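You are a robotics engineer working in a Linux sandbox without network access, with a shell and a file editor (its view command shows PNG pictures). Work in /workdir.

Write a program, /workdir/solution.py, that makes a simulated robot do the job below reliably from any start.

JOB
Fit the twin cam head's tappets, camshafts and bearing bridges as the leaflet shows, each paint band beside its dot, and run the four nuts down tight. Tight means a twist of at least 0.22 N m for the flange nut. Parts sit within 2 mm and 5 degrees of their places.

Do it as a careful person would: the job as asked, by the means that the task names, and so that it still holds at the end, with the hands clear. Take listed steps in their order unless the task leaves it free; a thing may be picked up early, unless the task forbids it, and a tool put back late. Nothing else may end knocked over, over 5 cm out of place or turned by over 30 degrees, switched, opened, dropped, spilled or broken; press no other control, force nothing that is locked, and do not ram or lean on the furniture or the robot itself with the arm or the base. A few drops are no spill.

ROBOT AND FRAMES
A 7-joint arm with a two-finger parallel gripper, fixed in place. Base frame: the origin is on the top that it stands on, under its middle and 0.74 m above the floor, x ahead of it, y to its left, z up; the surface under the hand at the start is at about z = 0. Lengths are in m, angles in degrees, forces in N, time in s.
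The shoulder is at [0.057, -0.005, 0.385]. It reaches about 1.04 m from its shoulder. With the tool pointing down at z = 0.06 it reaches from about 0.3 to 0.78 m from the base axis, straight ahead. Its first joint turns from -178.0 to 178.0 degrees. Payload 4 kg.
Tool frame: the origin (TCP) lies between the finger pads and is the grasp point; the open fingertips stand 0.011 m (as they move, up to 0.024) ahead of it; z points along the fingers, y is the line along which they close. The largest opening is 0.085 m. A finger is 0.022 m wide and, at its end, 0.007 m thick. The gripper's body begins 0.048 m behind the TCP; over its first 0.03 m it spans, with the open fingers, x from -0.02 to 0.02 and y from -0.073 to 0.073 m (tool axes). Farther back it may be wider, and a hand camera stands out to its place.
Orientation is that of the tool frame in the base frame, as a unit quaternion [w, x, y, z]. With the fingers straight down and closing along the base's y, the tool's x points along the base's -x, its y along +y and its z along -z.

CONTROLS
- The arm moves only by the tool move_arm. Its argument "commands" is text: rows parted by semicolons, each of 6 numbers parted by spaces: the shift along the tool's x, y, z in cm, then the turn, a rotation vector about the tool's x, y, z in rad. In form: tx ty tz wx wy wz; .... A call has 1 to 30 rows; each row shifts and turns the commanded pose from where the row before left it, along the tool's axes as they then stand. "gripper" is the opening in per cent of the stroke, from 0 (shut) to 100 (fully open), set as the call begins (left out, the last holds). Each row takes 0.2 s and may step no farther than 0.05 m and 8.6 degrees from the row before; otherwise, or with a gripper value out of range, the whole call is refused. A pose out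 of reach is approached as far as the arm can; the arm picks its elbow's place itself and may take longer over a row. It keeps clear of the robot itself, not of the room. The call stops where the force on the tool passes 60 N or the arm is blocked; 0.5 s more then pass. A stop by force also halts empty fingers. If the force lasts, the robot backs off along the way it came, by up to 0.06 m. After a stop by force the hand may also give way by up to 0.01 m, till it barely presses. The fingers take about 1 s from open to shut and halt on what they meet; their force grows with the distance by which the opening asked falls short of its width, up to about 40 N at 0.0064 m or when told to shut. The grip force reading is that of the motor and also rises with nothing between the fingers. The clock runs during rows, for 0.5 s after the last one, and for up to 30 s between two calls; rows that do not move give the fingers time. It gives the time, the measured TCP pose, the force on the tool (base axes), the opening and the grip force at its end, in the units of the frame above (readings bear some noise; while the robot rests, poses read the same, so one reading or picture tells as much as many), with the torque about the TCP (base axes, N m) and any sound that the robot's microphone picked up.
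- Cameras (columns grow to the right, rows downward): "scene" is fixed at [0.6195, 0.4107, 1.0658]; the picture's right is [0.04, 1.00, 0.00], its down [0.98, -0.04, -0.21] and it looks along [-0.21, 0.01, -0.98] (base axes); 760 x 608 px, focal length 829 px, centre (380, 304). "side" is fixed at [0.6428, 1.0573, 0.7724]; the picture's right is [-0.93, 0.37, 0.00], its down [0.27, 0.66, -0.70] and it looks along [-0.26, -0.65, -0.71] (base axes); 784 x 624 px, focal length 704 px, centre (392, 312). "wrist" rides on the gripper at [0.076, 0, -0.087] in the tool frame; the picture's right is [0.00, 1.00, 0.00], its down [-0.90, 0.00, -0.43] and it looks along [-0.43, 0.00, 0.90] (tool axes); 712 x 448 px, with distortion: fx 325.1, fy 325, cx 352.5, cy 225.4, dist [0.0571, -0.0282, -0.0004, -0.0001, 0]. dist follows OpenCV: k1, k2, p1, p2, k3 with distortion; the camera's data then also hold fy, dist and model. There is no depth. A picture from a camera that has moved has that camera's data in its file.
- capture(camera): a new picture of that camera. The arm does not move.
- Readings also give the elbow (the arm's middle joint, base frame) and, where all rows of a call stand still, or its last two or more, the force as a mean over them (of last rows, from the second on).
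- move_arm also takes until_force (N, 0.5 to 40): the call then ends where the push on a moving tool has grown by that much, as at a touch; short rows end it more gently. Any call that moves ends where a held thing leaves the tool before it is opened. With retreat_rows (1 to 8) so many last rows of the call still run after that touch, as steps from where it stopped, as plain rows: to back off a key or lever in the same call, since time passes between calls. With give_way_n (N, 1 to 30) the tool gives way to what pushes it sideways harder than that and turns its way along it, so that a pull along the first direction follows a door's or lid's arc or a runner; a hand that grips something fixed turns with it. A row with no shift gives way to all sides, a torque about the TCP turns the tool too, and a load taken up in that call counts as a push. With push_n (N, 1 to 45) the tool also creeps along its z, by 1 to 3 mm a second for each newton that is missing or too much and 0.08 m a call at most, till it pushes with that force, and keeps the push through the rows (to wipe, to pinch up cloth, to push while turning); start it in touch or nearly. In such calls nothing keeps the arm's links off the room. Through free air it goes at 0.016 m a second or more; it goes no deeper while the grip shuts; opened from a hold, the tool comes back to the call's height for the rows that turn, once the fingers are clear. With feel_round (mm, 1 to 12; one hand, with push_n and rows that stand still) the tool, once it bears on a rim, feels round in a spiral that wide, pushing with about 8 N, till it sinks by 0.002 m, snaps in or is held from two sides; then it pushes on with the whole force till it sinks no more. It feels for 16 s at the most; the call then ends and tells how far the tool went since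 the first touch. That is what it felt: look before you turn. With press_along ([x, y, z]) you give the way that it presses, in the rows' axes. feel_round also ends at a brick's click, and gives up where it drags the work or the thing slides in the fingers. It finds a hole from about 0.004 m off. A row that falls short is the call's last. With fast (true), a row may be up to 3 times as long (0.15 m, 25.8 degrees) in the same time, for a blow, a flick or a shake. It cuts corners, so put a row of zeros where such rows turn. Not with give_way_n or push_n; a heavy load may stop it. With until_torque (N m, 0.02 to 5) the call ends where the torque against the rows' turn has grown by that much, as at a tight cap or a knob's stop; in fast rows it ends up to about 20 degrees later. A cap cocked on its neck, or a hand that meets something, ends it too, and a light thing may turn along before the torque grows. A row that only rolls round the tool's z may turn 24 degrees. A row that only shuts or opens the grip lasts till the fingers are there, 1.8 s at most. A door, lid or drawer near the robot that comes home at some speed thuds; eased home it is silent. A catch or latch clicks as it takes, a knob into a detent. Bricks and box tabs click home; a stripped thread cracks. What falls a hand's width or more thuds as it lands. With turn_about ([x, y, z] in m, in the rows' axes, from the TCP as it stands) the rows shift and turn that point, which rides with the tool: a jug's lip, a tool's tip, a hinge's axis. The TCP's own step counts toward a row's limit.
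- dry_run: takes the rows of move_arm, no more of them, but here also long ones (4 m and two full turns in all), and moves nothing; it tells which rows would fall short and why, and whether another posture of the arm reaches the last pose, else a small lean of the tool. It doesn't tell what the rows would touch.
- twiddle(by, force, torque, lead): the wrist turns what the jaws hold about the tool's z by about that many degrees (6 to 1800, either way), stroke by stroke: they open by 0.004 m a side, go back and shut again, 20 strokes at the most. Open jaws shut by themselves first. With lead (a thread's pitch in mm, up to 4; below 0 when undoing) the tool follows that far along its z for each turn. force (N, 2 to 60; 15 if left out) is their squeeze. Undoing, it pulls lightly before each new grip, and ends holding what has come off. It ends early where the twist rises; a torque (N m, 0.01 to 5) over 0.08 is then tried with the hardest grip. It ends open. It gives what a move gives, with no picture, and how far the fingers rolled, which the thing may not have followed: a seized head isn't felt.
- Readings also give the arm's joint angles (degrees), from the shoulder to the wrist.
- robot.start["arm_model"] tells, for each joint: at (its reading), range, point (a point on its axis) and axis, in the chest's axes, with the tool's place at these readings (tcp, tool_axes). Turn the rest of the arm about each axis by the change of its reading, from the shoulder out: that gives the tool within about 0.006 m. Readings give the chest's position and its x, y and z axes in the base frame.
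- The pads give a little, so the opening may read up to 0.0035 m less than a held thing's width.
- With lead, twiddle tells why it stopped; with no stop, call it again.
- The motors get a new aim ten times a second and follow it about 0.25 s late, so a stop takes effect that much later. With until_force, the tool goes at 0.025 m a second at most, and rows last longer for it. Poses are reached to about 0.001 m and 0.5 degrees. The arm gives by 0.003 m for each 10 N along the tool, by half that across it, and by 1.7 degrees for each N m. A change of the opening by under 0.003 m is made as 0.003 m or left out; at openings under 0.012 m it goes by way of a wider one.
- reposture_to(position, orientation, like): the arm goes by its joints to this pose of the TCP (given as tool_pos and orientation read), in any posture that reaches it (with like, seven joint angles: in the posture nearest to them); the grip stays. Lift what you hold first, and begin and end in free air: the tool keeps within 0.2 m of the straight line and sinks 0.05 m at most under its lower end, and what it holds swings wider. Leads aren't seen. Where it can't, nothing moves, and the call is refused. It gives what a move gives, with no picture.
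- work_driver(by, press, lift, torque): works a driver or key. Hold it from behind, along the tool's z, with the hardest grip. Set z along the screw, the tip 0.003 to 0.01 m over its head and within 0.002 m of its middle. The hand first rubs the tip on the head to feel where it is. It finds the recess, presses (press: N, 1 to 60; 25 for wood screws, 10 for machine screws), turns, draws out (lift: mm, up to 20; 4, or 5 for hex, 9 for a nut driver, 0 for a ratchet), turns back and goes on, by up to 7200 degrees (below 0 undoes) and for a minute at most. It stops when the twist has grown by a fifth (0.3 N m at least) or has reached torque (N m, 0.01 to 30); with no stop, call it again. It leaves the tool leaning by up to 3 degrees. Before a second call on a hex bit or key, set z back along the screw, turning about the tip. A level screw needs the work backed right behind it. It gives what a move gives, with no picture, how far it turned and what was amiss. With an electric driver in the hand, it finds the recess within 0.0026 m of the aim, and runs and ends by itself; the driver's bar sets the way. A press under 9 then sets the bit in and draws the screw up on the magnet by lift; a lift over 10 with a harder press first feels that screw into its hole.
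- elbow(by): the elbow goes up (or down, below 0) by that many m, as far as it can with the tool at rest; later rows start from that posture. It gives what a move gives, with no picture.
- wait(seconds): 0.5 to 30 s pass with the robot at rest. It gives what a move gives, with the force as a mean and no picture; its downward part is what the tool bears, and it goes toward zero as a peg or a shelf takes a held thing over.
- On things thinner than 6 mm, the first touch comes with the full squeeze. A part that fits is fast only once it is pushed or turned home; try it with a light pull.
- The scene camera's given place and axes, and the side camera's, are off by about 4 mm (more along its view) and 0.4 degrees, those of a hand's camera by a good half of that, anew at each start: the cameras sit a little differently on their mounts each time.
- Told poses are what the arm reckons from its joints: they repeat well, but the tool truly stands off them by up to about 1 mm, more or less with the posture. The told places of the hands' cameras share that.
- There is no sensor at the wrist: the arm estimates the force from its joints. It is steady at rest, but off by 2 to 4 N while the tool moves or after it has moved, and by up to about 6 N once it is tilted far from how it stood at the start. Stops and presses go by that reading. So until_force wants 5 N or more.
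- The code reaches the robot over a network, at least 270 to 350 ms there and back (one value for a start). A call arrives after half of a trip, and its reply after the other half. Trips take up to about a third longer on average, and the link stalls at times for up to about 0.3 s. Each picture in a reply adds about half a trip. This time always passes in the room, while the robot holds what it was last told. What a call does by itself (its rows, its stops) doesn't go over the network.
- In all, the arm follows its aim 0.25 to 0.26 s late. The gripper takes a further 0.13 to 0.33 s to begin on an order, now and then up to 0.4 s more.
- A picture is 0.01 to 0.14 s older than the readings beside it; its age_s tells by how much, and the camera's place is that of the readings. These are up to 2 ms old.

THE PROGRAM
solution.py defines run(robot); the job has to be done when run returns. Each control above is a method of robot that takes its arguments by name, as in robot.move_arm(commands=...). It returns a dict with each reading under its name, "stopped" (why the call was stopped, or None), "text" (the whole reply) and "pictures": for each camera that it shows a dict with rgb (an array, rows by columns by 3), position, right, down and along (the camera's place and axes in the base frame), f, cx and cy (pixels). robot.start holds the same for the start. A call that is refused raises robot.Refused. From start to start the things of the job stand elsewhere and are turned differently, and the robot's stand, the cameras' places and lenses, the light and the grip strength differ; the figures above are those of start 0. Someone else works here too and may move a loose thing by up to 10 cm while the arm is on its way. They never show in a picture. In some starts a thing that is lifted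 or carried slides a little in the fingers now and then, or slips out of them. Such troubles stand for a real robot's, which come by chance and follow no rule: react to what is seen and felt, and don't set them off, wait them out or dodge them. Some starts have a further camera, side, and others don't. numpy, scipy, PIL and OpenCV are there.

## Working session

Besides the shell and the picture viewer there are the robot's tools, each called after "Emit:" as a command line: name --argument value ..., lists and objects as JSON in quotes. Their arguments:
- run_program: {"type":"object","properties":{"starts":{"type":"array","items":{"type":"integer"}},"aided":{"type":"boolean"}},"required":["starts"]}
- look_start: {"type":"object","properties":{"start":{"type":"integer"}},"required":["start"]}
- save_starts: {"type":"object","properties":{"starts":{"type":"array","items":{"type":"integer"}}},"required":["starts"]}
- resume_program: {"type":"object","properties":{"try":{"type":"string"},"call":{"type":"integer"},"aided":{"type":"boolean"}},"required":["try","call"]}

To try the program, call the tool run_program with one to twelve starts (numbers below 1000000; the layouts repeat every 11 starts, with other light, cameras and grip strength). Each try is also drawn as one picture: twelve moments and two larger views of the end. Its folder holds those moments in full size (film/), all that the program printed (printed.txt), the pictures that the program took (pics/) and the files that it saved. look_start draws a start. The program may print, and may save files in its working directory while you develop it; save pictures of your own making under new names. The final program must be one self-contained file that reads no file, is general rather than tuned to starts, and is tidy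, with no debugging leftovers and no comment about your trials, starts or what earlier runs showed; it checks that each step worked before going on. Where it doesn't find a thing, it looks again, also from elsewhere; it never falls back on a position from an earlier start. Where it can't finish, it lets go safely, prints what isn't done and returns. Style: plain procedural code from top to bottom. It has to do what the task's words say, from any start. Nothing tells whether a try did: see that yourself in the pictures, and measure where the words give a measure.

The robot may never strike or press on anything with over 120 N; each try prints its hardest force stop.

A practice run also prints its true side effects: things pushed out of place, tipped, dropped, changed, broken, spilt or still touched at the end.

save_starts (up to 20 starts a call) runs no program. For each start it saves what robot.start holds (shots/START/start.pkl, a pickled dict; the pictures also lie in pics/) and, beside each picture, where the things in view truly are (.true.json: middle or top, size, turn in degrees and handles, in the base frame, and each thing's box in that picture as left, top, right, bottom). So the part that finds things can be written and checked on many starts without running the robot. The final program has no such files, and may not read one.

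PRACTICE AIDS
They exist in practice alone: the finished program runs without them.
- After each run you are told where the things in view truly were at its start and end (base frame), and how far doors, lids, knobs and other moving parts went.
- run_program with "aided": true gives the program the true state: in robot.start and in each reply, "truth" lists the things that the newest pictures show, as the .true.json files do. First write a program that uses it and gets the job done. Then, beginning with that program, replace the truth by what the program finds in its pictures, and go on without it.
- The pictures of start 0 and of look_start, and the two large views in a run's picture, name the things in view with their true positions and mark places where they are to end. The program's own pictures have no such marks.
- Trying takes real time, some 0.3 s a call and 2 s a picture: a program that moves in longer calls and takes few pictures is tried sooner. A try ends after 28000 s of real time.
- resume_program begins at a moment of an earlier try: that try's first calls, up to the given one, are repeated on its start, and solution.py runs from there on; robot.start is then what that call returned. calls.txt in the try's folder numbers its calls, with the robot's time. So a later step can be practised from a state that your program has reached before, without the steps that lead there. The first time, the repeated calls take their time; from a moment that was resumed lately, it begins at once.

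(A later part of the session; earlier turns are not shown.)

```bash
cd /workdir && sed -n 1,520p src/p3.py
```

```text
# ---------------------------------------------------------------- finding things

def viewpoint(target, distance, roll, sight=15 * DEG):
    """A pose in reach from which the hand camera sees the target at this angle to the fingers."""
    for lean in sorted(np.arange(-24, 60, 4) * DEG, key=abs):
        axes = attitude(heading(target - SHOULDER) + roll, lean * vec(np.cos(roll), -np.sin(roll)))
        pose = target - axes @ (CAMERA + distance * vec(-np.sin(sight), 0, np.cos(sight))), axes
        if in_reach(pose) and in_reach(aloft(pose)):
            break
    return drawn_in(pose)


def look_at(target, distance, roll=None):
    if roll is None:
        roll = np.clip(wrist_roll(), -140 * DEG, 140 * DEG)
    travel(aloft(viewpoint(target, distance, roll)))
    return snapshot()


def head_spots():
    """Where to look for the head, and from how far: high enough to clear the easel where it is a guess."""
    if world.head:
        yield world.head[0], 0.28
    seen = head_in(snapshot('scene'), vec(0.3, 0.2, 0), 0.65)
    if seen:
        yield seen[0], 0.28
    travel(at_height(arm.aim, 0.37))
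    for angle in (40, 0, 80, -40):
        yield 0.45 * spin(angle * DEG)[:, 0], 0.42


def find_head():
    """Look for the head where it was, then where the fixed camera has it, then everywhere."""
    for spot, distance in head_spots():
        for roll in (None, 0.0):
            cam = look_at(vec(*spot[:2], FACE), distance, roll)
            seen = head_in(cam, spot, 0.8 * distance)
            if seen:
                world.head = seen
                return True
    return False


def track_head(cam):
    """Update the head's pose from a picture. Tells whether it showed about where it was."""
    for free, spans in ((freedom(x=0.0004, y=0.0004, yaw=0.1 * DEG), (0.002, 0.0015, 0.0012)),
                        (FLAT, (0.005, 0.003, 0.002, 0.0012))):
        seen = fit('head', world.head, [cam], free, spans)
        if seen.count > 35 and seen.share > 0.6:
            world.head = seen.pose
            return True
    return False


def learn_camera():
    """Measure how the hand camera sits on its mount, and its colour cast, from three views of the head."""
    for _ in range(3):
        if not find_head():
            return False
        first = 1 if wrist_roll() > 0 else -1
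        cams = [look_at(world.head[0] + FACE * UP, 0.21, first * roll * DEG) for roll in (120, 0, -120)]
        mount = world.mount
        world.head = calibrate(world.head, cams)
        checks = [fit('head', world.head, [cam]) for cam in cams]
        if all(check.share > 0.65 and norm(check.shift[:3]) < 0.001 for check in checks):
            metal = np.nanmean([mean_colour(cam, around(world.head[0] + FACE * UP, 0.012)) for cam in cams], 0)
            world.balance = (metal.mean() / metal).astype(np.float32)
            return True
        world.mount = mount
    return False


def find_trays():
    """Note where the trays stand. One that the fixed camera misses is sought across the head from the other."""
    flat, places = plan_view(snapshot('scene'), vec(0.3, 0.15, TRAY_FLOOR), 0.8, 0.004)
    green, blue = (tray_in([flat], places, colour) for colour in ('green', 'blue'))
    middle = world.head[0]
    way = green[0][0] - middle if green else middle - blue[0][0] if blue else 0.3 * unit(np.cross(middle, UP))
    world.trays = {'green': middle + way, 'blue': blue[0][0] if blue else middle - way}
    across = unit(np.cross(world.trays['green'] - world.trays['blue'], UP))
    world.front = across * np.sign(across @ middle)


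def tour_of(stops):
    """Views of each stop, a spot, a distance and the kinds sought there, with the picture laid along the row both ways."""
    row = heading(world.trays['green'] - world.trays['blue'])
    return [(vec(*spot[:2], 0.02), distance, kinds, wrap(row - heading(spot - SHOULDER) + side * np.pi / 2))
            for side in (-1, 1) for spot, distance, kinds in stops[::side]]


def plan_tour():
    """The views that take in both trays and the table round the head."""
    green, blue = ((spot, 0.33, [kind for kind, part in PARTS.items() if part.tray == colour])
                   for colour, spot in world.trays.items())
    world.tour = tour_of([green, (world.head[0], 0.44, []), blue])


def wanted(kind):
    return sum(other == kind for other, _ in world.todo)


def survey(tour):
    """Take the views of a tour, and note the driver and the upright parts that are still wanted. Returns the pictures."""
    cams, found, driver = [], [], []
    open_wide()
    for spot, distance, kinds, roll in tour:
        cams.append(look_at(spot, distance, np.clip(roll, -150 * DEG, 150 * DEG)))
        cam = without(cams[-1], head_boxes())
        for kind in filter(wanted, kinds):
            found += parts_in(cam, kind, vec(*spot[:2], PARTS[kind].rest), 0.2)
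        driver = driver or driver_in(cam, spot, 0.22)
    world.loose, world.driver = [], driver or world.driver
    for thing in sorted(found, key=lambda thing: -thing.match):
        if all(norm(thing.pose[0] - other.pose[0]) > 0.014 for other in world.loose):
            world.loose.append(thing)
            world.homes.setdefault(thing.kind, thing.pose)
    return cams


def loose(kind):
    return [thing for thing in world.loose if thing.kind == kind]


def forget(thing):
    world.loose = [other for other in world.loose if other is not thing]


def loose_boxes():
    return [part for thing in world.loose for part in part_boxes(thing.kind, thing.pose)] + world.driver


# ---------------------------------------------------------------- finding a part that has strayed

def map_table(cams):
    """Note the table's free room, the trays, and the easel, which slopes up on the robot's side of the row."""
    flats, (places, *_) = zip(*[plan_view(without(cam, head_boxes()), world.head[0], 0.6, CELL) for cam in cams + world.before])
    now = flats[:len(cams)]
    behind = (places - world.trays['green']) @ world.front < -0.11
    easel = opened(behind & ~opened(bare_in(flats, places), 9), 15)
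    slope = places + np.minimum(depth_in(easel, CELL) / 0.55, 0.26)[..., None] * UP
    world.easel = slope[::2, ::2][easel[::2, ::2]]
    world.pans = [pan for pan in (tray_in(now, places, colour) for colour in ('green', 'blue')) if pan]
    world.places, world.room = places, depth_in(bare_in(now, places), CELL)


def plausible(spot):
    """Whether a part may have come to lie here: not far from the row of trays, in reach, and not on the easel."""
    one, other = world.trays.values()
    along, across = (spot - (one + other) / 2) @ np.c_[unit(other - one), world.front]
    easel = ((norm((world.easel - spot)[:, :2]) < 0.01) & (world.easel[:, 2] > 0.04)).any()
    return (abs(along) < norm(other - one) / 2 + 0.25 and abs(across) < 0.26 and (spot - SHOULDER) @ world.front > 0.1
            and 0.2 < norm((spot - SHOULDER)[:2]) < 0.84 and not easel)


def suspects(kind, cams, near):
    """Where the pictures seem to show a stray part of this kind, likeliest first."""
    shape, head = PARTS[kind].shape, world.head
    fitted = [part for other, place in world.fitted if other == kind for part in part_boxes(kind, compose(head, place))]
    cams = [without(cam, loose_boxes() + fitted) for cam in cams]
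    beside = [without(cam, head_boxes()) for cam in cams]
    low, high = {'camshaft': ((0.02, 0.035, 0.05, 0.065), (0.08, 0.095, 0.11, 0.125)),
                 'tappet': ((0.012,), (0.074,))}.get(shape, ((0.012,), (0.07, 0.09, 0.11)))
    patches = [(score, spot, views) for views, heights, half in ((beside, low, 0.65), (cams, high, 0.15)) for z in heights
               for score, spot in patches_of(kind, views, head[0] + z * UP, half)
               if plausible(spot) and (shape == 'camshaft' or (level_at(spot) > TRAY_RIM) == (z > FACE))]
    turns = [axes for axes in attitudes(kind) if shape in ('camshaft', 'tappet') or np.abs(axes[2]).max() > 0.98]
    spots, guesses = [], []
    for score, spot, views in sorted(patches, key=lambda patch: 0.15 * norm((patch[1] - near)[:2]) - patch[0]):
        if len(spots) < 6 and all(norm(spot - other) > 0.03 for other in spots):
            views = [cam for cam in views if np.isfinite(mean_colour(cam, around(spot, 0.01))).all()]
            guess = lying_at(kind, spot, sorted(views, key=lambda cam: norm(eye_of(cam)[0] - spot))[:3], turns)
            spots.append(spot)
            guesses.append((guess.score + 2 * score, middle_of(kind, guess.pose)))
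    return [spot for score, spot in sorted(guesses, key=lambda guess: -guess[0])[:3] if score > 0.9]


def close_views(kind, spot):
    """Pictures of a spot from four sides, each from as near as there is room for."""
    boxes, cams = loose_boxes() + head_boxes(), []
    points = np.vstack([surface_points(boxes), world.easel])
    ring = around(spot + 0.004 * UP, 0.005, 6)
    distances = (0.16, 0.19, 0.22, 0.26) if PARTS[kind].shape in ('tappet', 'nut') else (0.25, 0.3)
    open_wide()
    for roll in vec(135, 45, -45, -135) * (DEG if wrist_roll() > 0 else -DEG):
        for tool in (viewpoint(spot, distance, roll, sight * DEG) for sight in (32, 15) for distance in distances):
            seen = not hidden(compose(tool, arm.camera)[0], spot[None] + 0.004 * UP, boxes)[0]
            if seen and clearance(tool, STROKE, points) > 0.015 and reachable(tool):
                if not travel(aloft(tool)) or move(tool, until_force=12):
                    if arm.stopped:
                        return cams
                    break
                cam = snapshot()
                cams.append(without(cam, [part for part in boxes if hidden(eye_of(cam)[0], ring, [part]).any()]))
                break
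    return cams


def stances_of(kind):
    """The attitudes in which a part can rest, each with the number of quarter turns that it then still needs."""
    shape = PARTS[kind].shape
    if shape == 'camshaft':
        return [(abs(roll) / 60, turned([roll * DEG, 0, 0])) for roll in range(-180, 180, 10)]
    side = 100 if shape == 'nut' else 90
    turns = [(0, (0, 0, 0)), (1, (0, side, 0)), (1, (0, -side, 0)), (2, (0, 180, 0))]
    turns += [(2, (90, 0, 0)), (2, (-90, 0, 0))] * (shape == 'bridge')
    return [(rank, turned(vec(*turn) * DEG)) for rank, turn in turns]


def at_rest(kind, pose):
    """The pose set flat on what is under the part, if it nearly is; of a round part that leans, with y level."""
    shape, middle, axes = PARTS[kind].shape, middle_of(kind, pose), pose[1]
    if shape in ('tappet', 'nut') and abs(axes[2, 2]) < np.cos(15 * DEG):
        axes = spin(heading(axes[:, 2])) @ turned([0, tilt_of(axes), 0])
    for _, stance in stances_of(kind) * (shape != 'camshaft'):
        off = np.cross(axes @ stance[2], UP)
        if axes[2] @ stance[2] > np.cos((6 if shape == 'bridge' else 15) * DEG):
            flat = turned(unit(off) * np.arcsin(norm(off))) @ axes
            flat = middle - middle_of(kind, (0 * UP, flat)), flat
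            over = lowest_of(kind, flat) - level_at(middle)
            if abs(over) < 0.003:
                return raised(flat, -over)
    return pose[0], axes


def inspect(kind, spot, expected=None):
    """Look at a stray part from close by and note how it lies. Tells whether there is one."""
    shape, cams = PARTS[kind].shape, close_views(kind, spot)
    if len(cams) < 2:
        return False
    best = expected and lying_at(kind, spot, cams, [expected[1]])
    if not (best and shape in ('bridge', 'camshaft') and best.edges > 0.5):
        other = lying_at(kind, spot, cams, attitudes(kind))
        best = best if best and best.score > other.score - 0.04 else other
        if best.edges < (0.5 if shape == 'tappet' else 0.46) or best.hue < 0:
            return False
    pose = right_way_round(kind, best.pose, cams)
    fitted = [compose(world.head, place)[0] for other, place in world.fitted if other == kind]
    if pose is None or any(norm(point - best.pose[0]) < 0.008 for point in fitted):
        return False
    world.loose.append(SimpleNamespace(kind=kind, pose=at_rest(kind, pose), stray=True))
    return True


def turns_up(kind, cams, known, near):
    """Inspect what a survey shows of this kind besides the known parts. Tells whether the search is over."""
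    fresh = [thing for thing in loose(kind) if all(norm(thing.pose[0] - old.pose[0]) > 0.004 for old in known)]
    for thing in fresh:
        forget(thing)
    found = [inspect(kind, middle_of(kind, thing.pose)) for thing in fresh if plausible(thing.pose[0])]
    return any(found) or len(loose(kind)) >= wanted(kind) or any(inspect(kind, spot) for spot in suspects(kind, cams, near))


def find_part(kind, near):
    """Search for a further part of this kind: from the usual views, which show what has changed, then from others."""
    if not find_head():
        return
    known, usual = loose(kind), survey(world.tour)
    for cam, before in zip(usual, world.before):
        cam.before = before
    map_table(usual)
    if not turns_up(kind, usual, known, near):
        find_trays()
        spots = [near] + [(2 * spot + world.head[0]) / 3 for spot in world.trays.values()]
        turns_up(kind, survey(tour_of([(spot, 0.3, PARTS) for spot in spots])), known, near)


# ---------------------------------------------------------------- planning

def opening(kind):
    return PARTS[kind].width + PARTS[kind].play


def grips_of(thing, place):
    """Poses of the tool in the part's frame, each with the poses in which it can then be put, and with a price.

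    The hand leans sideways only on a camshaft. One that has rolled is turned back as far as the hand can lean.
    """
    part, roll = PARTS[thing.kind], np.arctan2(*thing.pose[1][2, 1:])
    shaft = part.shape == 'camshaft'
    leans = {(lean - roll, lean, np.clip(wrap(lean - roll), -most, most)) for lean in np.arange(-36, 37, 3) * DEG
             for most in (vec(36, 18) * DEG)[:1 + thing.stray]}
    variants = product(leans, (0, np.pi), (0, 0.007)) if shaft else [((0, 0, 0), 0, 0)]
    for pitch, ((turn, first, last), side, less) in product(np.arange(-24, 25, 3) * DEG, variants):
        lean, left = max(abs(first), abs(last)), wrap(last - turn)
        corner = (0.004 if part.shape == 'nut' else 0.011) * abs(np.sin(pitch)) + 0.017 * np.sin(lean)
        depth, axes = (part.bite - less - corner) / np.cos(lean), attitude(side, (pitch, 0))
        grip = compose(rolled(ORIGIN, turn), (vec(0.008 * shaft, 0, -depth) - tip_length(part.width) * axes[:, 2], axes))
        puts = turns_of(raised(rolled(place, left), max(0.014 * abs(np.sin(left)) - 0.008, 0)),
                        {'bridge': 2, 'camshaft': 1}.get(part.shape, 24))
        if depth > 0.003:
            yield grip, puts, 14 * np.hypot(pitch, lean) + 600 * less + 40 * abs(left)


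def turns_of(pose, count):
    return [spun(pose, k * 2 * np.pi / count) for k in range(count)]


def workable(tool):
    """Whether the pose is in reach with the wrist on the work's side of the shoulder, away from the wall."""
    return in_reach(tool) and in_reach(aloft(tool)) and abs(roll_of(tool)) < 160 * DEG and wrist_of(tool) @ world.front > 0.1


def room_at(tool, gap, points):
    return min(clearance(raised(tool, up), gap, points) for up in (0, 0.012, 0.025))


def reachable(tool):
    """Whether the arm can go down to this pose. One that is close to a refused pose is not asked for again."""
    if any(alike(tool, other, 0.006, 5 * DEG) for other in world.refused):
        return False
    if feasible(aloft(tool), backed(tool, 0.048), raised(tool, -0.005)):
        return True
    world.refused.append(tool)
    return False


def balks_at(tool):
    """How often the hand has come to grief in about this pose."""
    return sum(alike(tool, other, 0.012, 25 * DEG) for other in world.balked)


def clutter_round(thing, rims=True):
    """Points on all that the hand must keep clear of; round a stray part also the easel and the trays' rims."""
    edges = [box((centre * [1, 1, 0], axes), *ranges, (TRAY_FLOOR, TRAY_RIM)) for (centre, axes), (x, y, _) in world.pans
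             for s in (-1, 1) for ranges in (((-x, x), (s * y, s * y)), ((s * x, s * x), (-y, y)))]
    points = surface_points(loose_boxes() + head_boxes() + edges * (rims and thing.stray))
    return np.vstack([points, world.easel]) if thing.stray else points


def plan_for(thing, place):
    """The cheapest way to take a camshaft or an upright part and set it at the place on the head, or None."""
    kind, width = thing.kind, PARTS[thing.kind].width
    if PARTS[kind].shape != 'camshaft' and tilt_of(thing.pose[1]) > 3 * DEG:
        return None
    clutter, deck = clutter_round(thing), surface_points(deck_boxes(world.head))
    fingers, floor = corners_of(finger_boxes(ORIGIN, width)), level_at(thing.pose[0]) + 0.001
    symmetry = {'tappet': 24, 'nut': 6, 'bridge': 2, 'camshaft': 1}[PARTS[kind].shape]
    options, now = [], wrist_roll()
    for grip, places, price in grips_of(thing, place):
        takes = [(pose, compose(pose, grip)) for pose in turns_of(thing.pose, symmetry)]
        takes = [(pose, tool, roll_of(tool), price + 15 * balks_at(tool)) for pose, tool in takes
                 if workable(tool) and tool[0][2] + min(fingers @ tool[1][2]) > floor]
        puts = [(pose, raised(compose(world.head, compose(pose, grip)), PARTS[kind].short)) for pose in places if takes]
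        for put, tool in puts:
            if workable(tool):
                view = max(put[0][:2] @ (tool[1][:, 0] @ world.head[1])[:2], 0.0)
                roll = roll_of(tool)
                options += [(cost + 25 * view + 0.5 * (abs(first - now) + abs(roll - first)),
                             grip, take, take_tool, put, tool) for take, take_tool, first, cost in takes]
    rooms = {}
    for least in (0.004, 0.002, 0.0005):
        for _, grip, take, take_tool, put, put_tool in sorted(options, key=lambda option: option[0]):
            ends = take_tool, put_tool
            for tool, gap, points in zip(ends, (opening(kind), width + RELEASE), (clutter, deck)):
                if id(tool) not in rooms:
                    rooms[id(tool)] = room_at(tool, gap, points)
            if all(rooms[id(tool)] > least for tool in ends) and all(map(reachable, ends)):
                return SimpleNamespace(grip=grip, take=take, put=put)
    return None


def clasps_of(thing):
    """Where the jaws may close on a part as it lies: its pose, a frame in it whose y they close along, a width and a price.

    As a last resort a small part is taken across any level direction, though it may then shift in the jaws.
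    """
    part, across = PARTS[thing.kind], turned([90 * DEG, 0, 0])
    middle = middle_of(thing.kind, ORIGIN)
    if part.shape == 'camshaft':
        return [(thing.pose, (vec(0.008, 0, 0), turned([roll * DEG, 0, 0])), part.width, 0) for roll in range(0, 180, 10)]
    if part.shape == 'bridge':
        clasps = [(thing.pose, (middle + vec(x, 0, 0), axes), width, 450 * abs(x)) for x in (0, -0.046, 0.046)
                  for axes, width in ((EYE, part.width), (across, part.height))]
    else:
        point, width = (-0.0074 * UP, FLANGE) if part.shape == 'nut' else (middle, part.width)
        clasps = [(pose, (point, EYE), width, 0) for pose in turns_of(thing.pose, 12)[:6]]
        clasps.append((thing.pose, (middle, across), part.height, 0))
        for _, axes in turns_of((middle, thing.pose[1].T), 24)[:12]:
            span = (hull_of(thing.kind, ORIGIN) - middle) @ axes[:, 1]
            point = middle + axes @ vec(0, (span.max() + span.min()) / 2, 0.002)
            clasps.append((thing.pose, (point, axes), np.ptp(span), 40))
    return [clasp for clasp in clasps if abs(clasp[0][1][2] @ clasp[1][1][:, 1]) < 0.35]


def may_lean(ups):
    """Whether the hand may be held with each of these upward directions in its own frame; the camera is on its x side."""
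    x, y, z = np.moveaxis(ups, -1, 0)
    return (z < -np.cos(52 * DEG)) & (x > -np.sin(42 * DEG)) & (np.abs(y) < np.sin(42 * DEG))


def turning_grips(thing):
    """Ways to take a part as it lies and let it go in another attitude, or so near to one that it tips into it."""
    kind, shape = thing.kind, PARTS[thing.kind].shape
    tipping = {'tappet': {0: 20, 1: 20}, 'nut': {0: 40, 1: 10}}.get(shape, {})
    ends = [(rank, miss * DEG, stance @ turned([0, miss * DEG, 0])) for rank, stance in stances_of(kind)
            for miss in range(-40, 41, 10) if abs(miss) <= tipping.get(rank, 0)]
    prices, ups, soles = map(np.array, zip(*[(25 * rank + 10 * abs(miss), axes[2], lowest_of(kind, (0 * UP, axes)))
                                             for rank, miss, axes in ends]))
    floor = max(lowest_of(kind, thing.pose), level_at(middle_of(kind, thing.pose)) * (shape in ('tappet', 'nut'))) + 0.0012
    for pose, clasp, width, extra in clasps_of(thing):
        hand = corners_of(hand_boxes(ORIGIN, width))
        for axes in (clasp[1] @ attitude(side, (pitch * DEG, 0)) for side in (0, np.pi) for pitch in range(-180, 180, 10)):
            leans = tilt_of(-pose[1] @ axes) + np.arccos(np.clip(-ups @ axes[:, 2], -1, 1))
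            for along, depth in PAD_SPOTS if may_lean(pose[1][2] @ axes) else []:
                grip = clasp[0] - axes @ vec(along, 0, tip_length(width) - depth), axes
                tool, corners = compose(pose, grip), grip[0] + hand @ axes.T
                drops = np.maximum(soles + 0.001 - (corners @ ups.T).min(0), 0)
                costs = prices + extra + 3 * leans + 1000 * drops + 200 * abs(along) + 0.02 / depth + 15 * balks_at(tool)
                fits = may_lean(ups @ axes) & (drops < (0.007 if tipping else 0.0005))
                if pose[0][2] + min(corners @ pose[1][2]) > floor:
                    for k in sorted(np.flatnonzero(fits), key=costs.__getitem__)[:3]:
                        yield SimpleNamespace(price=costs[k], pose=pose, grip=grip, tool=tool, width=width, rank=ends[k][0],
                                              miss=ends[k][1], stance=((drops[k] - soles[k]) * UP, ends[k][2]))


def free_spots(near):
    """Places on the bare table, those first that leave the hand most room to lean either way."""
    places, room = world.places[::5, ::5].reshape(-1, 3), world.room[::5, ::5].ravel()
    merit = (np.minimum(room, 0.06) + 0.3 * np.minimum(norm(places - world.head[0]), 0.22)
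             - 0.3 * np.abs(norm(places - SHOULDER * [1, 1, 0]) - 0.45) - 0.06 * norm(places - near))
    return [places[k] for k in np.argsort(-merit) if room[k] > 0.028][:24]


def on_bare_table(points):
    columns, rows = ((points - world.places[0, 0])[:, :2] / CELL).round().astype(int).T
    return (np.take(world.room, rows * len(world.room) + columns, mode='clip') > 0.012).all()


def can_go_on(kind, pose, points):
    """Whether the hand could lean over a part that rests like this as its next quarter turn needs."""
    x, _, z = pose[1].T
    side = x if abs(z[2]) > 0.7 or kind == 'bridge' and abs(x[2]) < 0.7 else z
    tools = [attitude(heading(way * side), (-way * 45 * DEG, 0)) for way in (-1, 1)]
    tools = [(middle_of(kind, pose) - 0.018 * axes[:, 2], axes) for axes in tools]
    return any(workable(tool) and room_at(tool, opening(kind), points) > 0.006 and reachable(tool) for tool in tools)


def rests_for(kind, option, points):
    """Where there is room to set down a part that is gripped and turned as the option says: a camshaft on its cradles."""
    shaft = PARTS[kind].shape == 'camshaft'
    if shaft:
        rests = [(world.homes[kind][0], world.homes[kind][1] @ option.stance[1])] if kind in world.homes else []
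    else:
        stance = option.stance[0] - middle_of(kind, (0 * UP, option.stance[1])) * [1, 1, 0], option.stance[1]
        rests = [compose(frame, stance) for spot in free_spots(option.pose[0]) for frame in turns_of((spot, EYE), 12)]
    for rest in rests:
        tool = compose(rest, option.grip)
        if (workable(tool) and room_at(tool, option.width + RELEASE, points) > (0.002 if shaft else 0.008)
                and (shaft or on_bare_table(hull_of(kind, rest)) and (not option.rank or can_go_on(kind, rest, points)))):
            yield rest


def plan_aside(thing):
    """The cheapest way to set a part down nearer to upright, or where it can be turned so. None if there is none."""
    points, own = clutter_round(thing), surface_points(part_boxes(thing.kind, thing.pose))
    options = [option for option in sorted(turning_grips(thing), key=lambda option: option.price) if workable(option.tool)]
    for least, play, obstacles in ((0.002, 0.012, points), (0.0005, 0.007, clutter_round(thing, rims=False))):
        obstacles = obstacles[norm(obstacles - thing.pose[0]) < 0.25]
        roomy = (option for option in options if clearance(option.tool, option.width + play, own) > 0
                 and room_at(option.tool, option.width + play, obstacles) > least)
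        for option in islice(roomy, 1000 if PARTS[thing.kind].shape == 'camshaft' else 60):
            for rest in rests_for(thing.kind, option, points):
                if not reachable(option.tool):
                    break
                if reachable(compose(rest, option.grip)):
                    return SimpleNamespace(**vars(option), rest=rest, gap=option.width + play)
    return None


# ---------------------------------------------------------------- picking and placing

def holding():
    return world.held is not None and arm.gap > world.width - 0.005


def grasp(kind, pose, tool, widths, spare=0.003):
    """Lower the open jaws over a part, to within spare, and shut them. Tells whether they hold something this wide."""
    gap = arm.gap
    if lower_to(tool) < spare:
        set_jaws(0)
        if widths[0] - 0.0025 < arm.gap < widths[1] + 0.0025:
            world.kind, world.width, world.held = kind, arm.gap, compose(inverse(arm.pose), pose)
            return True
        set_jaws(gap)
    return False


def pick(thing, plan):
    """Take an upright thing as planned. Tells whether it is in the hand."""
    kind, pose, cams = thing.kind, plan.take, []
    free = freedom(x=0.005, y=0.005, z=0.0005, yaw=0.05 * (PARTS[kind].shape != 'tappet'))
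    if not travel(aloft(compose(pose, plan.grip))):
        return False
    for height in (0.028 + PARTS[kind].bite, 0.0):
        cams.append(snapshot())
        seen = fit(kind, pose, cams, free, (0.006, 0.003, 0.002, 0.0012), spin(heading(pose[1][:, 0])))
        if convincing(seen, cams[-1]) and norm(seen.shift[:3]) < 0.008:
            pose = at_height(seen.pose, pose[0][2]) if abs(seen.shift[2]) < 0.002 else seen.pose
        elif not thing.stray:
            return False
        if height and move(backed(compose(pose, plan.grip), height)):
            return False
    depth = plan.grip[0] @ plan.grip[1][:, 2] + tip_length(PARTS[kind].width)
    return grasp(kind, pose, compose(pose, plan.grip), [PARTS[kind].width] * 2, max(0.003, depth - 0.007))


def let_go():
    set_jaws(world.width + RELEASE)
    world.held = None
    move(backed(arm.aim, 0.04))


def set_down(tool):
    """Carry what is held to this pose of the tool and let go where it touches. Tells whether it was carried there."""
    if not travel(aloft(tool)) or not holding():
        return False
    hover_over(tool)
    lower_to(raised(tool, -0.004), 6)
```

```bash
cd /workdir && sed -n 520,830p src/p3.py; cat w/t72.py; cat w/t75.py; cat dev/tail.py
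```

```text
    lower_to(raised(tool, -0.004), 6)
    let_go()
    return True


def set_aside(thing):
    """Move a part that cannot be fitted as it lies. Returns the pose in which it was left, or None."""
    plan = plan_aside(thing)
    if not plan:
        world.balked.append(thing.pose)
        return None
    set_jaws(plan.gap)
    if travel(aloft(plan.tool)):
        hover_over(plan.tool)
        if grasp(thing.kind, plan.pose, plan.tool, (NUT_HEIGHT, plan.width)):
            if set_down(compose(plan.rest, inverse(world.held))):
                return compose(plan.rest, (0 * UP, turned([0, -plan.miss, 0])))
            if not holding():
                return None
            set_down(plan.tool)
    world.balked.append(plan.tool)
    return None


def measure_held(cam):
    """Update where the part sits in the fingers: a little to one side, or lower down if it has slid."""
    pose = compose(cam.tool, world.held)
    along, across = pose[1][:, 0], cam.tool[1][:, 1]
    slides = np.array([backed(cam.tool, -by)[0] for by in np.arange(0, 0.016, 0.0005)]) - cam.tool[0]
    slid = ranked(world.kind, [pose], [cam], slides)[0].pose
    for guess, free in ((pose, freedom(x=0.002, y=0.0003, z=0.0005, pitch=0.005)), (slid, freedom(y=0.0003, z=0.002))):
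        seen = fit(world.kind, guess, [cam], free, (0.002, 0.0015, 0.0012), np.c_[along, across, np.cross(along, across)])
        if seen.count > 14 and seen.share > 0.7 and abs(seen.shift[0]) < 0.0013:
            world.held = compose(inverse(cam.tool), seen.pose)
            return


def tool_for(put):
    return compose(compose(world.head, put), inverse(world.held))


def insert(plan):
    """Lower the held part into its place on the head. Tells whether it went far enough to be let go."""
    part = PARTS[world.kind]
    for _ in range(3):
        if not travel(aloft(tool_for(plan.put))) or not holding():
            return False
        cam = snapshot()
        measure_held(cam)
        if not track_head(cam):
            if find_head():
                continue
            return False
        if move(raised(tool_for(plan.put), part.entry + 0.016)) or not holding():
            return False
        if not track_head(snapshot()):
            continue
        seat = tool_for(plan.put)
        goal = at_height(seat, compose(plan.put, plan.grip)[0][2] + part.short)
        lower_to(raised(seat, part.entry + 0.005), 8)
        for push in (lambda: lower_to(goal, 8), lambda: lower_to(goal, 18), lambda: feel_in(goal)):
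            if not holding():
                return False
            if push() < part.slack + max(seat[0][2] - goal[0][2], 0):
                return True
    return False


def height_over(kind, place):
    """How far a part stands above its place on the head, or None if it does not show there."""
    cam = snapshot()
    world.fitted.append((kind, place))
    track_head(cam)
    world.fitted.pop()
    seen = fit(kind, compose(world.head, place), [cam], freedom(x=0.0003, y=0.0003, z=0.005), (0.006, 0.003, 0.002, 0.0012))
    return seen.shift[2] if seen.count > 15 and seen.share > 0.55 else None


def press(kind, place):
    """Press on a part's place with the shut fingers. Returns how far above that place they meet something."""
    position, axes = compose(world.head, place)
    position = position + UP * (tip_length(0) + PARTS[kind].width / 2 * (PARTS[kind].shape == 'camshaft'))
    tool = min(turns_of((position, attitude(heading(axes[:, 0]))), 2), key=lambda tool: abs(roll_of(tool)))
    set_jaws(0)
    if not travel(aloft(tool)):
        return None
    hover_over(tool)
    over = lower_to(raised(tool, -0.008), 16) - 0.008
    move(raised(arm.aim, 0.04))
    return over


def seated(kind, place):
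    """Whether the part is seen at its place, or else felt or seen there once it has been pressed down."""
    for measure in (height_over, press, height_over):
        over = measure(kind, place)
        if over is not None and -0.003 < over < 0.0016:
            return True
    return False


# ---------------------------------------------------------------- the nuts

def find_nut(guess):
    """Where the nut stands on its stud and how its flats are turned, or None."""
    cam = snapshot()
    turns = [spun(guess, yaw * DEG) for yaw in range(0, 60, 6)]
    guess = ranked('nut', turns, [cam], grid_of((0.009, 0.009, 0), (0.0005, 0.0005, 1)))[0].pose
    seen = fit('nut', guess, [cam], freedom(x=0.002, y=0.002, yaw=0.2), (0.0015, 0.0012, 0.001))
    return seen.pose if seen.count > 20 and seen.share > 0.6 and looks_like('nut', seen.pose, cam) else None


def find_nut_again(place, height):
    """Find the head anew, which may have been dragged along, and look for the nut on its stud."""
    if not find_head():
        return None
    tool = grip_on(at_height(compose(world.head, place), height))
    travel(aloft(tool))
    move(raised(tool, 0.012))
    return find_nut(at_height(compose(world.head, place), height))


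def grip_on(nut):
    """The tool's pose on two flats of the nut, with the wrist wound back for a stroke."""
    yaw = yaw_and_lean(arm.aim[1])[0] + ROLL - wrist_roll()
    yaw -= (yaw - heading(nut[1][:, 0])) % (60 * DEG)
    return nut[0] + UP * (tip_length(PARTS['nut'].width) - PARTS['nut'].bite), attitude(yaw)


def on_flats():
    return abs(arm.gap - 0.0129) < 0.0009


def stroke(drift):
    """Turn the gripped nut as far as the wrist goes, and take back the drift by which it has dragged the loose head.

    Tells whether it resisted till its corners spread the jaws.
    """
    if roll_by(-ROLL - wrist_roll(), -0.001, -unit(drift) * min(norm(drift), 0.004), until_torque=0.22):
        for _ in range(10):
            if on_flats() and wrist_roll() > -ROLL - 10 * DEG:
                roll_by(-4 * DEG, 0)
    return not on_flats() and arm.gap > PARTS['nut'].width


def run_down(place):
    """Turn the nut down its stud, stroke by stroke, and tighten it. Tells whether it is tight; None if it is not there."""
    nut, deeper, tight = compose(world.head, place), 0.0, False
    set_jaws(opening('nut'))
    travel(aloft(grip_on(nut)))
    for _ in range(20):
        roll_by(roll_of(grip_on(nut)) - wrist_roll(), 0.005)
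        nut = find_nut(nut) or find_nut_again(place, nut[0][2])
        if nut is None:
            return None
        move(raised(grip_on(nut), -deeper))
        set_jaws(0)
        if on_flats():
            before = wrist_roll()
            tight = stroke((nut[0] - compose(world.head, place)[0]) * [1, 1, 0])
            angle = wrist_roll() - before
            nut = spun(at_height(nut, max(nut[0][2] + PITCH * angle / (2 * np.pi), NUT_TOP)), angle)
        if not tight and not on_flats():
            deeper += 0.0008 if arm.gap < PARTS['nut'].width else -0.0008
        set_jaws(opening('nut'))
        if tight:
            break
    move(raised(arm.aim, 0.035))
    return tight


# ---------------------------------------------------------------- the job

def steps():
    """The leaflet's steps: each part and its place on the head."""
    sides = ('inlet', CAM_LINE), ('exhaust', -CAM_LINE)
    for side, y in sides:
        for x in BORES:
            yield side + ' tappet', (vec(x, y, TAPPET_TOP), EYE)
    for side, y in sides:
        yield side + ' camshaft', (vec(0, y, SADDLE), EYE)
    for x in (-PEDESTAL, PEDESTAL):
        yield 'bridge', (vec(x, 0, BRIDGE_TOP), spin(90 * DEG))
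    for x in (-PEDESTAL, PEDESTAL):
        for y in (-STUD_LINE, STUD_LINE):
            yield 'nut', (vec(x, y, STUD_TOP - LEAD_IN + NUT_HEIGHT), EYE)


def step_at(thing):
    """The step whose place the part is already in, though perhaps not all the way down, or None."""
    part = PARTS[thing.kind]
    period, tilt = vec(*{'bridge': (180, 8), 'camshaft': (360, 4.5)}.get(part.shape, (1, 8))) * DEG
    for step in world.todo:
        offset, axes = compose(inverse(compose(world.head, step[1])), thing.pose)
        if (step[0] == thing.kind and norm(offset[:2]) < 0.003 and abs(wrap(heading(axes[:, 0]), period)) < 5 * DEG
                and tilt_of(axes) < tilt and (-0.01 if part.shape == 'nut' else -0.004) < offset[2] < part.entry):
            return step
    return None


def next_part(kind):
    """Of the loose parts of this kind, one that has given least trouble: a stray first, else the nearest to the head."""
    return min(loose(kind), key=lambda thing: (sum(norm(tool[0] - thing.pose[0]) < 0.035 for tool in world.balked) // 2,
                                               not thing.stray, norm(thing.pose[0] - world.head[0])))


def secure(step, height):
    """See that a part at its place is seated, or run a nut down from this height, and tick the step off if it is there."""
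    kind, place = step
    firm = run_down(at_height(place, height)) if kind == 'nut' else seated(kind, place) or None
    if firm is not None:
        world.fitted.append((kind, at_height(place, NUT_TOP) if kind == 'nut' else place))
        world.todo = [other for other in world.todo if other is not step]
        world.untightened += [step] * (not firm)


def deliver(thing, plan):
    """Fit the held part, or take it back if it will not go in. Returns the pose in which it was let go at its place."""
    tool, rest, step = arm.pose, None, world.todo[0]
    if insert(plan):
        let_go()
        rest = compose(world.head, plan.put)
    elif holding():
        world.balked.append(tool)
        set_down(tool)
    world.held = None
    may_have_rolled = thing.stray and PARTS[thing.kind].shape == 'camshaft'
    if norm((arm.pose[0] - compose(world.head, plan.put)[0])[:2]) < 0.03 and not may_have_rolled:
        secure(step, step[1][0][2])
    return rest


def fit_part(kind):
    """Fetch a part of this kind and fit it at the next place. Tells whether that worked."""
    count = wanted(kind)
    if not loose(kind):
        find_part(kind, world.trays[PARTS[kind].tray])
    for _ in range(14):
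        if not loose(kind):
            break
        thing = next_part(kind)
        forget(thing)
        if step_at(thing):
            secure(step_at(thing), thing.pose[0][2])
        if wanted(kind) < count:
            return True
        if abs(arm.gap - opening(kind)) > 0.002:
            set_jaws(opening(kind))
        world.refused, near, rest = [], middle_of(kind, thing.pose), None
        plan = plan_for(thing, world.todo[0][1])
        if plan and pick(thing, plan):
            rest, near = deliver(thing, plan), arm.pose[0]
        elif plan:
            world.balked.append(compose(plan.take, plan.grip))
        elif world.places is not None:
            rest = set_aside(thing)
            near = middle_of(kind, rest) if rest else arm.pose[0] if world.held else near
        world.held = None
        if wanted(kind) < count:
            return True
        if not (rest and inspect(kind, middle_of(kind, rest), rest)):
            find_part(kind, near * [1, 1, 0])
    return False


def do_job():
    if not learn_camera():
        return
    find_trays()
    plan_tour()
    shape = None
    while world.todo:
        kind = world.todo[0][0]
        if PARTS[kind].shape != shape:
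            shape, world.before = PARTS[kind].shape, survey(world.tour)
        if not fit_part(kind):
            return


def run(robot):
    arm.robot, arm.bias = robot, np.zeros(3)
    take_reading(robot.start)
    camera = told_pose(robot.start['pictures']['wrist'])
    arm.camera = CAMERA, arm.pose[1].T @ camera[1]
    arm.bias = arm.pose[0] - compose(camera, inverse(arm.camera))[0]
    take_reading(robot.start)
    reset_aim()
    vars(world).update(todo=list(steps()), untightened=[], head=None, fitted=[], loose=[], driver=[], trays={}, pans=[], homes={},
                       front=None, tour=[], before=[], balked=[], refused=[], easel=np.zeros((0, 3)), places=None, room=None,
                       kind=None, width=0.0, held=None, mount=(np.zeros(3), EYE), balance=np.ones(3, np.float32))
    try:
        do_job()
    except robot.Refused as refusal:
        print('The robot refused a call: %s' % refusal)
    if holding():
        lower_to(at_height(arm.aim, 0.02))
        let_go()
    move(at_height(arm.aim, 0.25))
    for kind, place in world.untightened + world.todo:
        print('Not done: the %s at x = %.0f mm, y = %.0f mm on the head.' % (kind, *1000 * place[0][:2]))
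exec(open('/workdir/dev/lib.py').read())
import sys
for run in sys.argv[1:]:
    R,S=run_data(run); last=None
    for n,(name,kw,r) in enumerate(R):
        if name=='capture':
            for t in truth_at(run,n):
                if t['name'].startswith('inlet cam'):
                    c=(tuple(np.round(np.array(t['centre'])*500)*2),t.get('tilt'),round(t['yaw']))
                    if c!=last: print(run,n,c)
                    last=c
exec(open('/workdir/dev/lib.py').read())
import sys,re
np.set_printoptions(precision=1)
for run in sys.argv[1:]:
    L=open('/workdir/runs/%s/log.txt'%run).read().split('\n'); S=[]; cur=None; pic=None
    P=lambda l: vec(*re.search(r'<\[(.*?)\] y(\S+)',l).group(1).split(),re.search(r'<\[(.*?)\] y([-\d.]+)',l).group(2))
    for l in L:
        m=re.search(r'#(\d+) pic wrist',l)
        if m: pic=int(m.group(1))
        if '> run_down' in l: S.append(None)
        if '< find_nut  <' in l:
            est=P(l); T=[vec(*t['centre'])*1000 for t in truth_at(run,pic) if t['name']=='flange nut']
            H=[t for t in truth_at(run,pic) if t['name']=='twin cam head'][0]
            c=[vec(*H['centre'])*1000+spin(H['yaw']*DEG)@vec(x,y,0) for x in (-102.5,102.5) for y in (-47.3,47.3)]
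            t=min(T+c,key=lambda t: norm(t[:2]-est[:2])+5*(t[2]<100)); cur=SimpleNamespace(n=pic,est=est,true=t); S.append(cur)
        elif cur and 'gap=0 ' in l and not hasattr(cur,'a'): cur.a=P(l)
        elif cur and 'gap=0.021' in l and hasattr(cur,'a') and not hasattr(cur,'b'): cur.b=P(l)
    for s,t in zip(S,S[1:]):
        if s is None: print('--')
        if s and t and hasattr(s,'b'):
            print(s.n,'est-true',(s.est[:2]-s.true[:2]),'tcp-true',s.a[:2]-s.true[:2],'yaw %.0f turn %.0f'%(s.a[3],(s.a[3]-s.b[3])%360),'dtcp',s.b[:2]-s.a[:2],'dtrue',t.true[:2]-s.true[:2],'end tcp-true',s.b[:2]-t.true[:2])


# ================================================================ development only
import pickle, time, traceback, warnings, sys
warnings.simplefilter('ignore')
np.set_printoptions(precision=1, suppress=True, linewidth=220)
DEV = SimpleNamespace(t0=time.time(), limit=4500, log=None, n=0, pic=0, clock=0, depth=0, replay=False)
def log(*a):
    print('  ' * DEV.depth + ' '.join(str(x) for x in a), file=DEV.log, flush=True)
def show(v):
    if isinstance(v, tuple) and len(v) == 2 and isinstance(v[1], np.ndarray) and v[1].shape == (3, 3):
        if -0.999999 < v[1][2, 2] < -0.55:
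            y, l = yaw_and_lean(v[1]); return '<%s y%.1f l%s>' % (v[0] * 1000, y / DEG, l / DEG)
        if v[1][2, 2] < 0.9999: return '<%s y%.1f tilt%.0f to%.0f>' % (v[0] * 1000, heading(v[1][:, 0]) / DEG, tilt_of(v[1]) / DEG, heading(v[1][:, 2]) / DEG)
        return '<%s y%.1f>' % (v[0] * 1000, heading(v[1][:, 0]) / DEG)
    if isinstance(v, SimpleNamespace):
        if hasattr(v, 'share'):
            return '{%s %s n%d s%.2f m%.2f d%s %s}' % (v.kind, show(v.pose), v.count, v.share, v.match, v.shift[:3] * 1000, v.shift[3:] / DEG)
        if hasattr(v, 'image'): return 'pic%s' % getattr(v, 'n', '?')
        return '{' + ' '.join('%s=%s' % (k, show(x)) for k, x in vars(v).items()) + '}'
    if isinstance(v, np.ndarray): return str(v * 1000)
    if isinstance(v, (float, np.floating)): return '%.4g' % v
    if isinstance(v, dict): return '..'
    if isinstance(v, list): return '[' + ' '.join(show(x) for x in v[:4]) + ']'
    return str(v)
class Spy:
    def __init__(self, robot):
        self.robot = robot; self.start = robot.start; self.Refused = robot.Refused
        self.f = open('replies.pkl', 'wb') if not DEV.replay else None
        self.keep('start', {}, robot.start)
    def keep(self, name, kw, r):
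        if self.f:
            q = dict(r); q['pictures'] = {k: dict(p, rgb=cv2.imencode('.png', p['rgb'], [cv2.IMWRITE_PNG_COMPRESSION, 1])[1]) for k, p in (r.get('pictures') or {}).items()}
            pickle.dump((name, kw, q), self.f); self.f.flush()
    def __getattr__(self, name):
        def call(**kw):
            if time.time() - DEV.t0 > DEV.limit: raise TimeoutError('development time limit')
            r = getattr(self.robot, name)(**kw); DEV.n += 1
            self.keep(name, kw, r)
            if name == 'dry_run':
                if 'every row is in reach' not in r['text']: log('#%d dry' % DEV.n, r['text'][:90].replace('\n', ' '))
                return r
            if name == 'capture': DEV.pic += 1
            else: DEV.clock = r['clock']; DEV.last = r
            return r
        return call
_follow = follow
def follow(poses, **kw):
    out = _follow(poses, **kw); r = DEV.last
    skip = ('chest', 'elbow', 'orientation', 'joint', 'clock', 'tool_pos', 'wrist_force', 'torque', 'finger_gap', 'gripper_force', 'mean force')
    log('#%d t%.1f %dr %s e%s F%s T%.2f g%.1f/%.0f j7 %.0f' % (DEV.n, r['clock'], len(poses), show(arm.pose), (arm.pose[0] - poses[-1][0]) * 1000, arm.force, arm.twist, arm.gap * 1000, r['gripper_force'], arm.last_joint / DEG),
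        ' '.join('%s=%s' % (k, show(v)) for k, v in kw.items() if k != 'touching'), ' ; '.join(l[:110] for l in r['text'].split('\n') if not l.startswith(skip)))
    return out
_snapshot = snapshot
def snapshot(name='wrist'):
    before = arm.pose
    cam = _snapshot(name); cam.n = DEV.n
    log('#%d pic %s settle%s e%s' % (DEV.n, name, (arm.pose[0] - before[0]) * 1000, (arm.pose[0] - arm.aim[0]) * 1000))
    if not DEV.replay:
        pickle.dump((DEV.n, {k: ([c.n for c in v] if k == 'before' else v) for k, v in vars(world).items()}, {k: v for k, v in vars(arm).items() if k != 'robot'}), DEV.states); DEV.states.flush()
    return cam
_lift = lift_elbow
def lift_elbow():
    n, p, e = DEV.n, arm.pose, arm.elbow; _lift()
    if DEV.n > n: log('#%d elbow' % DEV.n, e * 1000, '->', arm.elbow * 1000, 'tool moved', (arm.pose[0] - p[0]) * 1000, 'j7 %.0f' % (arm.last_joint / DEG), DEV.last['text'][-100:].replace('\n', ' '))
def traced(name, enter=True):
    f = globals()[name]
    def g(*a, **kw):
        caller = sys._getframe(1).f_code.co_name
        if name == 'fit' and caller in ('<listcomp>', 'parts_in', 'head_in', 'pulled_in'): return f(*a, **kw)
        if enter: log('>', name, *[show(x) for x in a]); DEV.depth += 1
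        try: out = f(*a, **kw)
        finally: DEV.depth -= enter
        if name in ('parts_in', 'driver_in') and not out: return out
        log('<', name, caller if name == 'fit' else '', show(out))
        return out
    globals()[name] = g
for _n in TRACE_ENTER: traced(_n)
for _n in TRACE_EXIT: traced(_n, False)
_run = run
def run(robot):
    DEV.log = DEV.log or open('log.txt', 'w'); t0 = time.time()
    if not DEV.replay: DEV.states = open('states.pkl', 'wb')
    try:
        _run(Spy(robot))
    except Exception:
        log(traceback.format_exc()); print(traceback.format_exc()[-600:])
    log('END mount', world.mount[0] * 1000, turn_of(world.mount[1]) / DEG * 10, 'balance', world.balance * 100)
    print('robot time %.0f, calls %d, pics %d, real %.0f' % (DEV.clock, DEV.n, DEV.pic, time.time() - t0))
```

```bash
cd /workdir && ls runs | tail -8; grep -n "" runs/024_start13/log.txt | sed -n 150,215p | cut -c1-230
```

```text
023_start41
023_start9
024_start10
024_start13
024_start28
024_start30
024_start31
024_start41
150:    #71 t125.0 3r <[303.5 292.3 112.1] y123.8 l[-0.3  0.1]> e[-0.4 -0.4  0. ] F[-2.   1.1 -1.4] T-0.13 g28.1/37 j7 24  
151:    #72 pic wrist settle[0.6 0.2 0.3] e[ 0.1 -0.1  0.2]
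152:    < fit track_head {head <[342.5 313.1   0. ] y168.9> n238 s0.78 m0.76 d[0.  0.5 0. ] [-0.  0. -0.]}
153:    #73 t127.0 3r <[304.6 292.8 101.1] y123.8 l[ 0.1 -0.4]> e[ 0.9  0.5 -0. ] F[-2.8  1.3 -1.2] T-0.07 g28.1/37 j7 23 until_force=8 
154:    < lower_to  -2.746e-05
155:    #74 t128.7 4r <[303.8 292.4  94.5] y123.8 l[ 0.1 -0.4]> e[0.1 0.1 8.2] F[-2.6  0.4 -1.4] T-0.16 g28.1/37 j7 22 until_force=8 stopped in row 4: the force on the tool changed by as much as was asked; the commanded pose now l
156:    < lower_to  0.008193
157:    #75 t130.1 3r <[303.7 292.5  86.7] y123.9 l[ 0.2 -0.3]> e[-0.   0.2  0.4] F[-3.9  1.1  0. ] T0.00 g28.1/37 j7 21 until_force=18 
158:    < lower_to  0.0003929
159:  < insert  True
160:  #76 t131.6 1r <[304.2 292.5  86.4] y123.9 l[-0.3 -0.2]> e[0.5 0.2 0.1] F[-1.4  1.2 -0.9] T-0.18 g32.4/0 j7 21 gap=0.0326 
161:  #77 t133.0 3r <[304.1 291.8 126.6] y123.9 l[-0.1 -0.2]> e[ 0.4 -0.5  0.3] F[-0.7  1.8 -1.8] T-0.20 g32.4/0 j7 26  
162:  > secure ('inlet tappet', (array([0. , 0. , 0.1]), array([[1., 0., 0.],
163:       [0., 1., 0.],
164:       [0., 0., 1.]]))) 0.07
165:    > seated inlet tappet <[34.2 28.  70. ] y0.0>
166:      #78 pic wrist settle[-0.2  0.1 -0.2] e[ 0.1 -0.1  0. ]
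167:      < fit track_head {head <[342.5 313.2   0. ] y168.9> n315 s0.89 m0.76 d[-0.  -0.1  0. ] [ 0.  0. -0.]}
168:      < fit height_over {inlet tappet <[303.5 292.3  69.1] y168.9> n47 s0.98 m0.61 d[ 0.   0.  -0.9] [0. 0. 0.]}
169:      < height_over  -0.0008531
170:    < seated  True
171:  < secure  None
172:< fit_part  True
173:> fit_part inlet tappet
174:  < step_at  None
175:  #79 t134.9 1r <[304.1 291.9 126.4] y123.9 l[-0.3 -0.2]> e[ 0.2 -0.1  0.1] F[-0.8  1.8 -1.9] T-0.19 g37.6/0 j7 26 gap=0.037 
176:  < plan_for  {grip=<[2.4 0.  7.3] y0.0 l[-6.  0.]> take=<[736.6 281.6  29. ] y150.0> put=<[75. 28. 70.] y180.0>}
177:  > pick {inlet tappet <[736.6 281.6  29. ] y-0.0> n48 s1.00 m0.83 d[-0.3  0.7  0. ] [-0. -0. -0.]} {grip=<[2.4 0.  7.3] y0.0 l[-6.  0.]> take=<[736.6 281.6  29. ] y150.0> put=<[75. 28. 70.] y180.0>}
178:    #82 t139.9 15r <[734.9 283.7 170.1] y150.1 l[-5.7  0. ]> e[0.4 0.8 0.1] F[-1.8  0.3 -2.4] T-0.06 g37.6/0 j7 116  
179:    #83 pic wrist settle[-0.2 -0.6  0.2] e[0.1 0.1 0.1]
180:    < fit pick {inlet tappet <[736.1 280.7  29.1] y150.0> n48 s1.00 m0.78 d[-0.   1.1  0.1] [0. 0. 0.]}
181:    #84 t142.1 4r <[734.2 281.2  80.7] y149.9 l[-5.8 -0. ]> e[ 0.1 -0.7 -0.6] F[-2.2  2.8  0.4] T0.14 g37.6/0 j7 112  
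182:    #85 pic wrist settle[-0.3  0.3  0.1] e[-0.  -0.2 -0.2]
183:    < fit pick {inlet tappet <[736.2 281.   29.3] y150.0> n95 s0.99 m0.82 d[ 0.1 -0.3  0.3] [0. 0. 0.]}
184:    #86 t146.1 12r <[734.5 282.6  36.7] y149.9 l[-5.8 -0. ]> e[0.4 0.4 0.4] F[-1.7 -0.9  0.2] T-0.06 g37.6/0 j7 112 until_force=7 
185:    < lower_to  0.0003862
186:    #87 t147.7 1r <[734.4 282.6  36.6] y149.9 l[-5.8 -0. ]> e[0.3 0.4 0.3] F[-1.7 -0.9  0.5] T-0.08 g28.1/37 j7 112 gap=0 
187:  < pick  True
188:  > insert {grip=<[2.4 0.  7.3] y0.0 l[-6.  0.]> take=<[736.6 281.6  29. ] y150.0> put=<[75. 28. 70.] y180.0>}
189:    #88 t154.2 27r <[265.8 298.9 170.4] y-11.0 l[-5.8 -0.1]> e[ 0.1 -0.3  0.4] F[-0.8  1.1 -1.7] T-0.17 g28.1/37 j7 -64  
190:    #89 pic wrist settle[ 0.4 -0.1 -0.3] e[ 0.3 -0.1  0. ]
191:    < fit measure_held {inlet tappet <[263.6 299.7 163. ] y-10.9> n24 s0.96 m0.70 d[-0.4  0.2 -0.4] [-0.  -0.2 -0. ]}
192:    < fit track_head {head <[342.6 313.6   0. ] y168.9> n242 s0.93 m0.77 d[-0.  -0.4  0. ] [-0.   0.   0.1]}
193:    #90 t156.3 3r <[265.4 299.9 109.1] y-11.0 l[-5.5  0. ]> e[-0.8  0.3 -0. ] F[-1.8  1.3 -0.4] T0.06 g28.1/37 j7 -64  
194:    #91 pic wrist settle[ 0.3 -0.4 -0.1] e[-0.3 -0.  -0.1]
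195:    < fit track_head {head <[342.5 313.5   0. ] y168.9> n167 s0.81 m0.74 d[ 0.1  0.1 -0. ] [-0.  0. -0.]}
196:    #92 t158.2 3r <[265.7 299.7  98.2] y-11.0 l[-5.5  0. ]> e[-0.5  0.1  0. ] F[-0.1  1.   0.1] T0.06 g28.1/37 j7 -64 until_force=8 
197:    < lower_to  4.893e-05
198:    #93 t159.7 3r <[266.1 300.   87.6] y-11.0 l[-5.8  0. ]> e[-0.1  0.4  0.3] F[-2.8  1.1  0.2] T-0.01 g28.1/36 j7 -64 until_force=8 
199:    < lower_to  0.0003325
200:  < insert  True
201:  #94 t161.1 1r <[266.8 299.7  87.6] y-11.0 l[-5.8  0.1]> e[0.6 0.1 0.3] F[-0.4  0.3  0.9] T-0.02 g32.4/0 j7 -64 gap=0.0326 
202:  #95 t162.6 3r <[266.7 299.5 127.2] y-11.0 l[-5.7  0.1]> e[ 0.5 -0.1 -0.1] F[-0.7  1.1 -2.5] T-0.23 g32.4/0 j7 -64  
203:  > secure ('inlet tappet', (array([0.1, 0. , 0.1]), array([[1., 0., 0.],
204:       [0., 1., 0.],
205:       [0., 0., 1.]]))) 0.07
206:    > seated inlet tappet <[75. 28. 70.] y0.0>
207:      #96 pic wrist settle[ 0.  -0.4 -0.1] e[ 0.3 -0.3 -0.1]
208:      < fit track_head {head <[342.4 313.4   0. ] y168.9> n211 s0.88 m0.76 d[0.1 0.  0. ] [-0. -0.  0.]}
209:      < fit height_over {inlet tappet <[263.5 300.2  70.6] y168.9> n40 s0.83 m0.64 d[-0.1  0.2  0.6] [ 0. -0. -0.]}
210:      < height_over  0.000642
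211:    < seated  True
212:  < secure  None
213:< fit_part  True
214:> fit_part exhaust tappet
215:  < step_at  None
```

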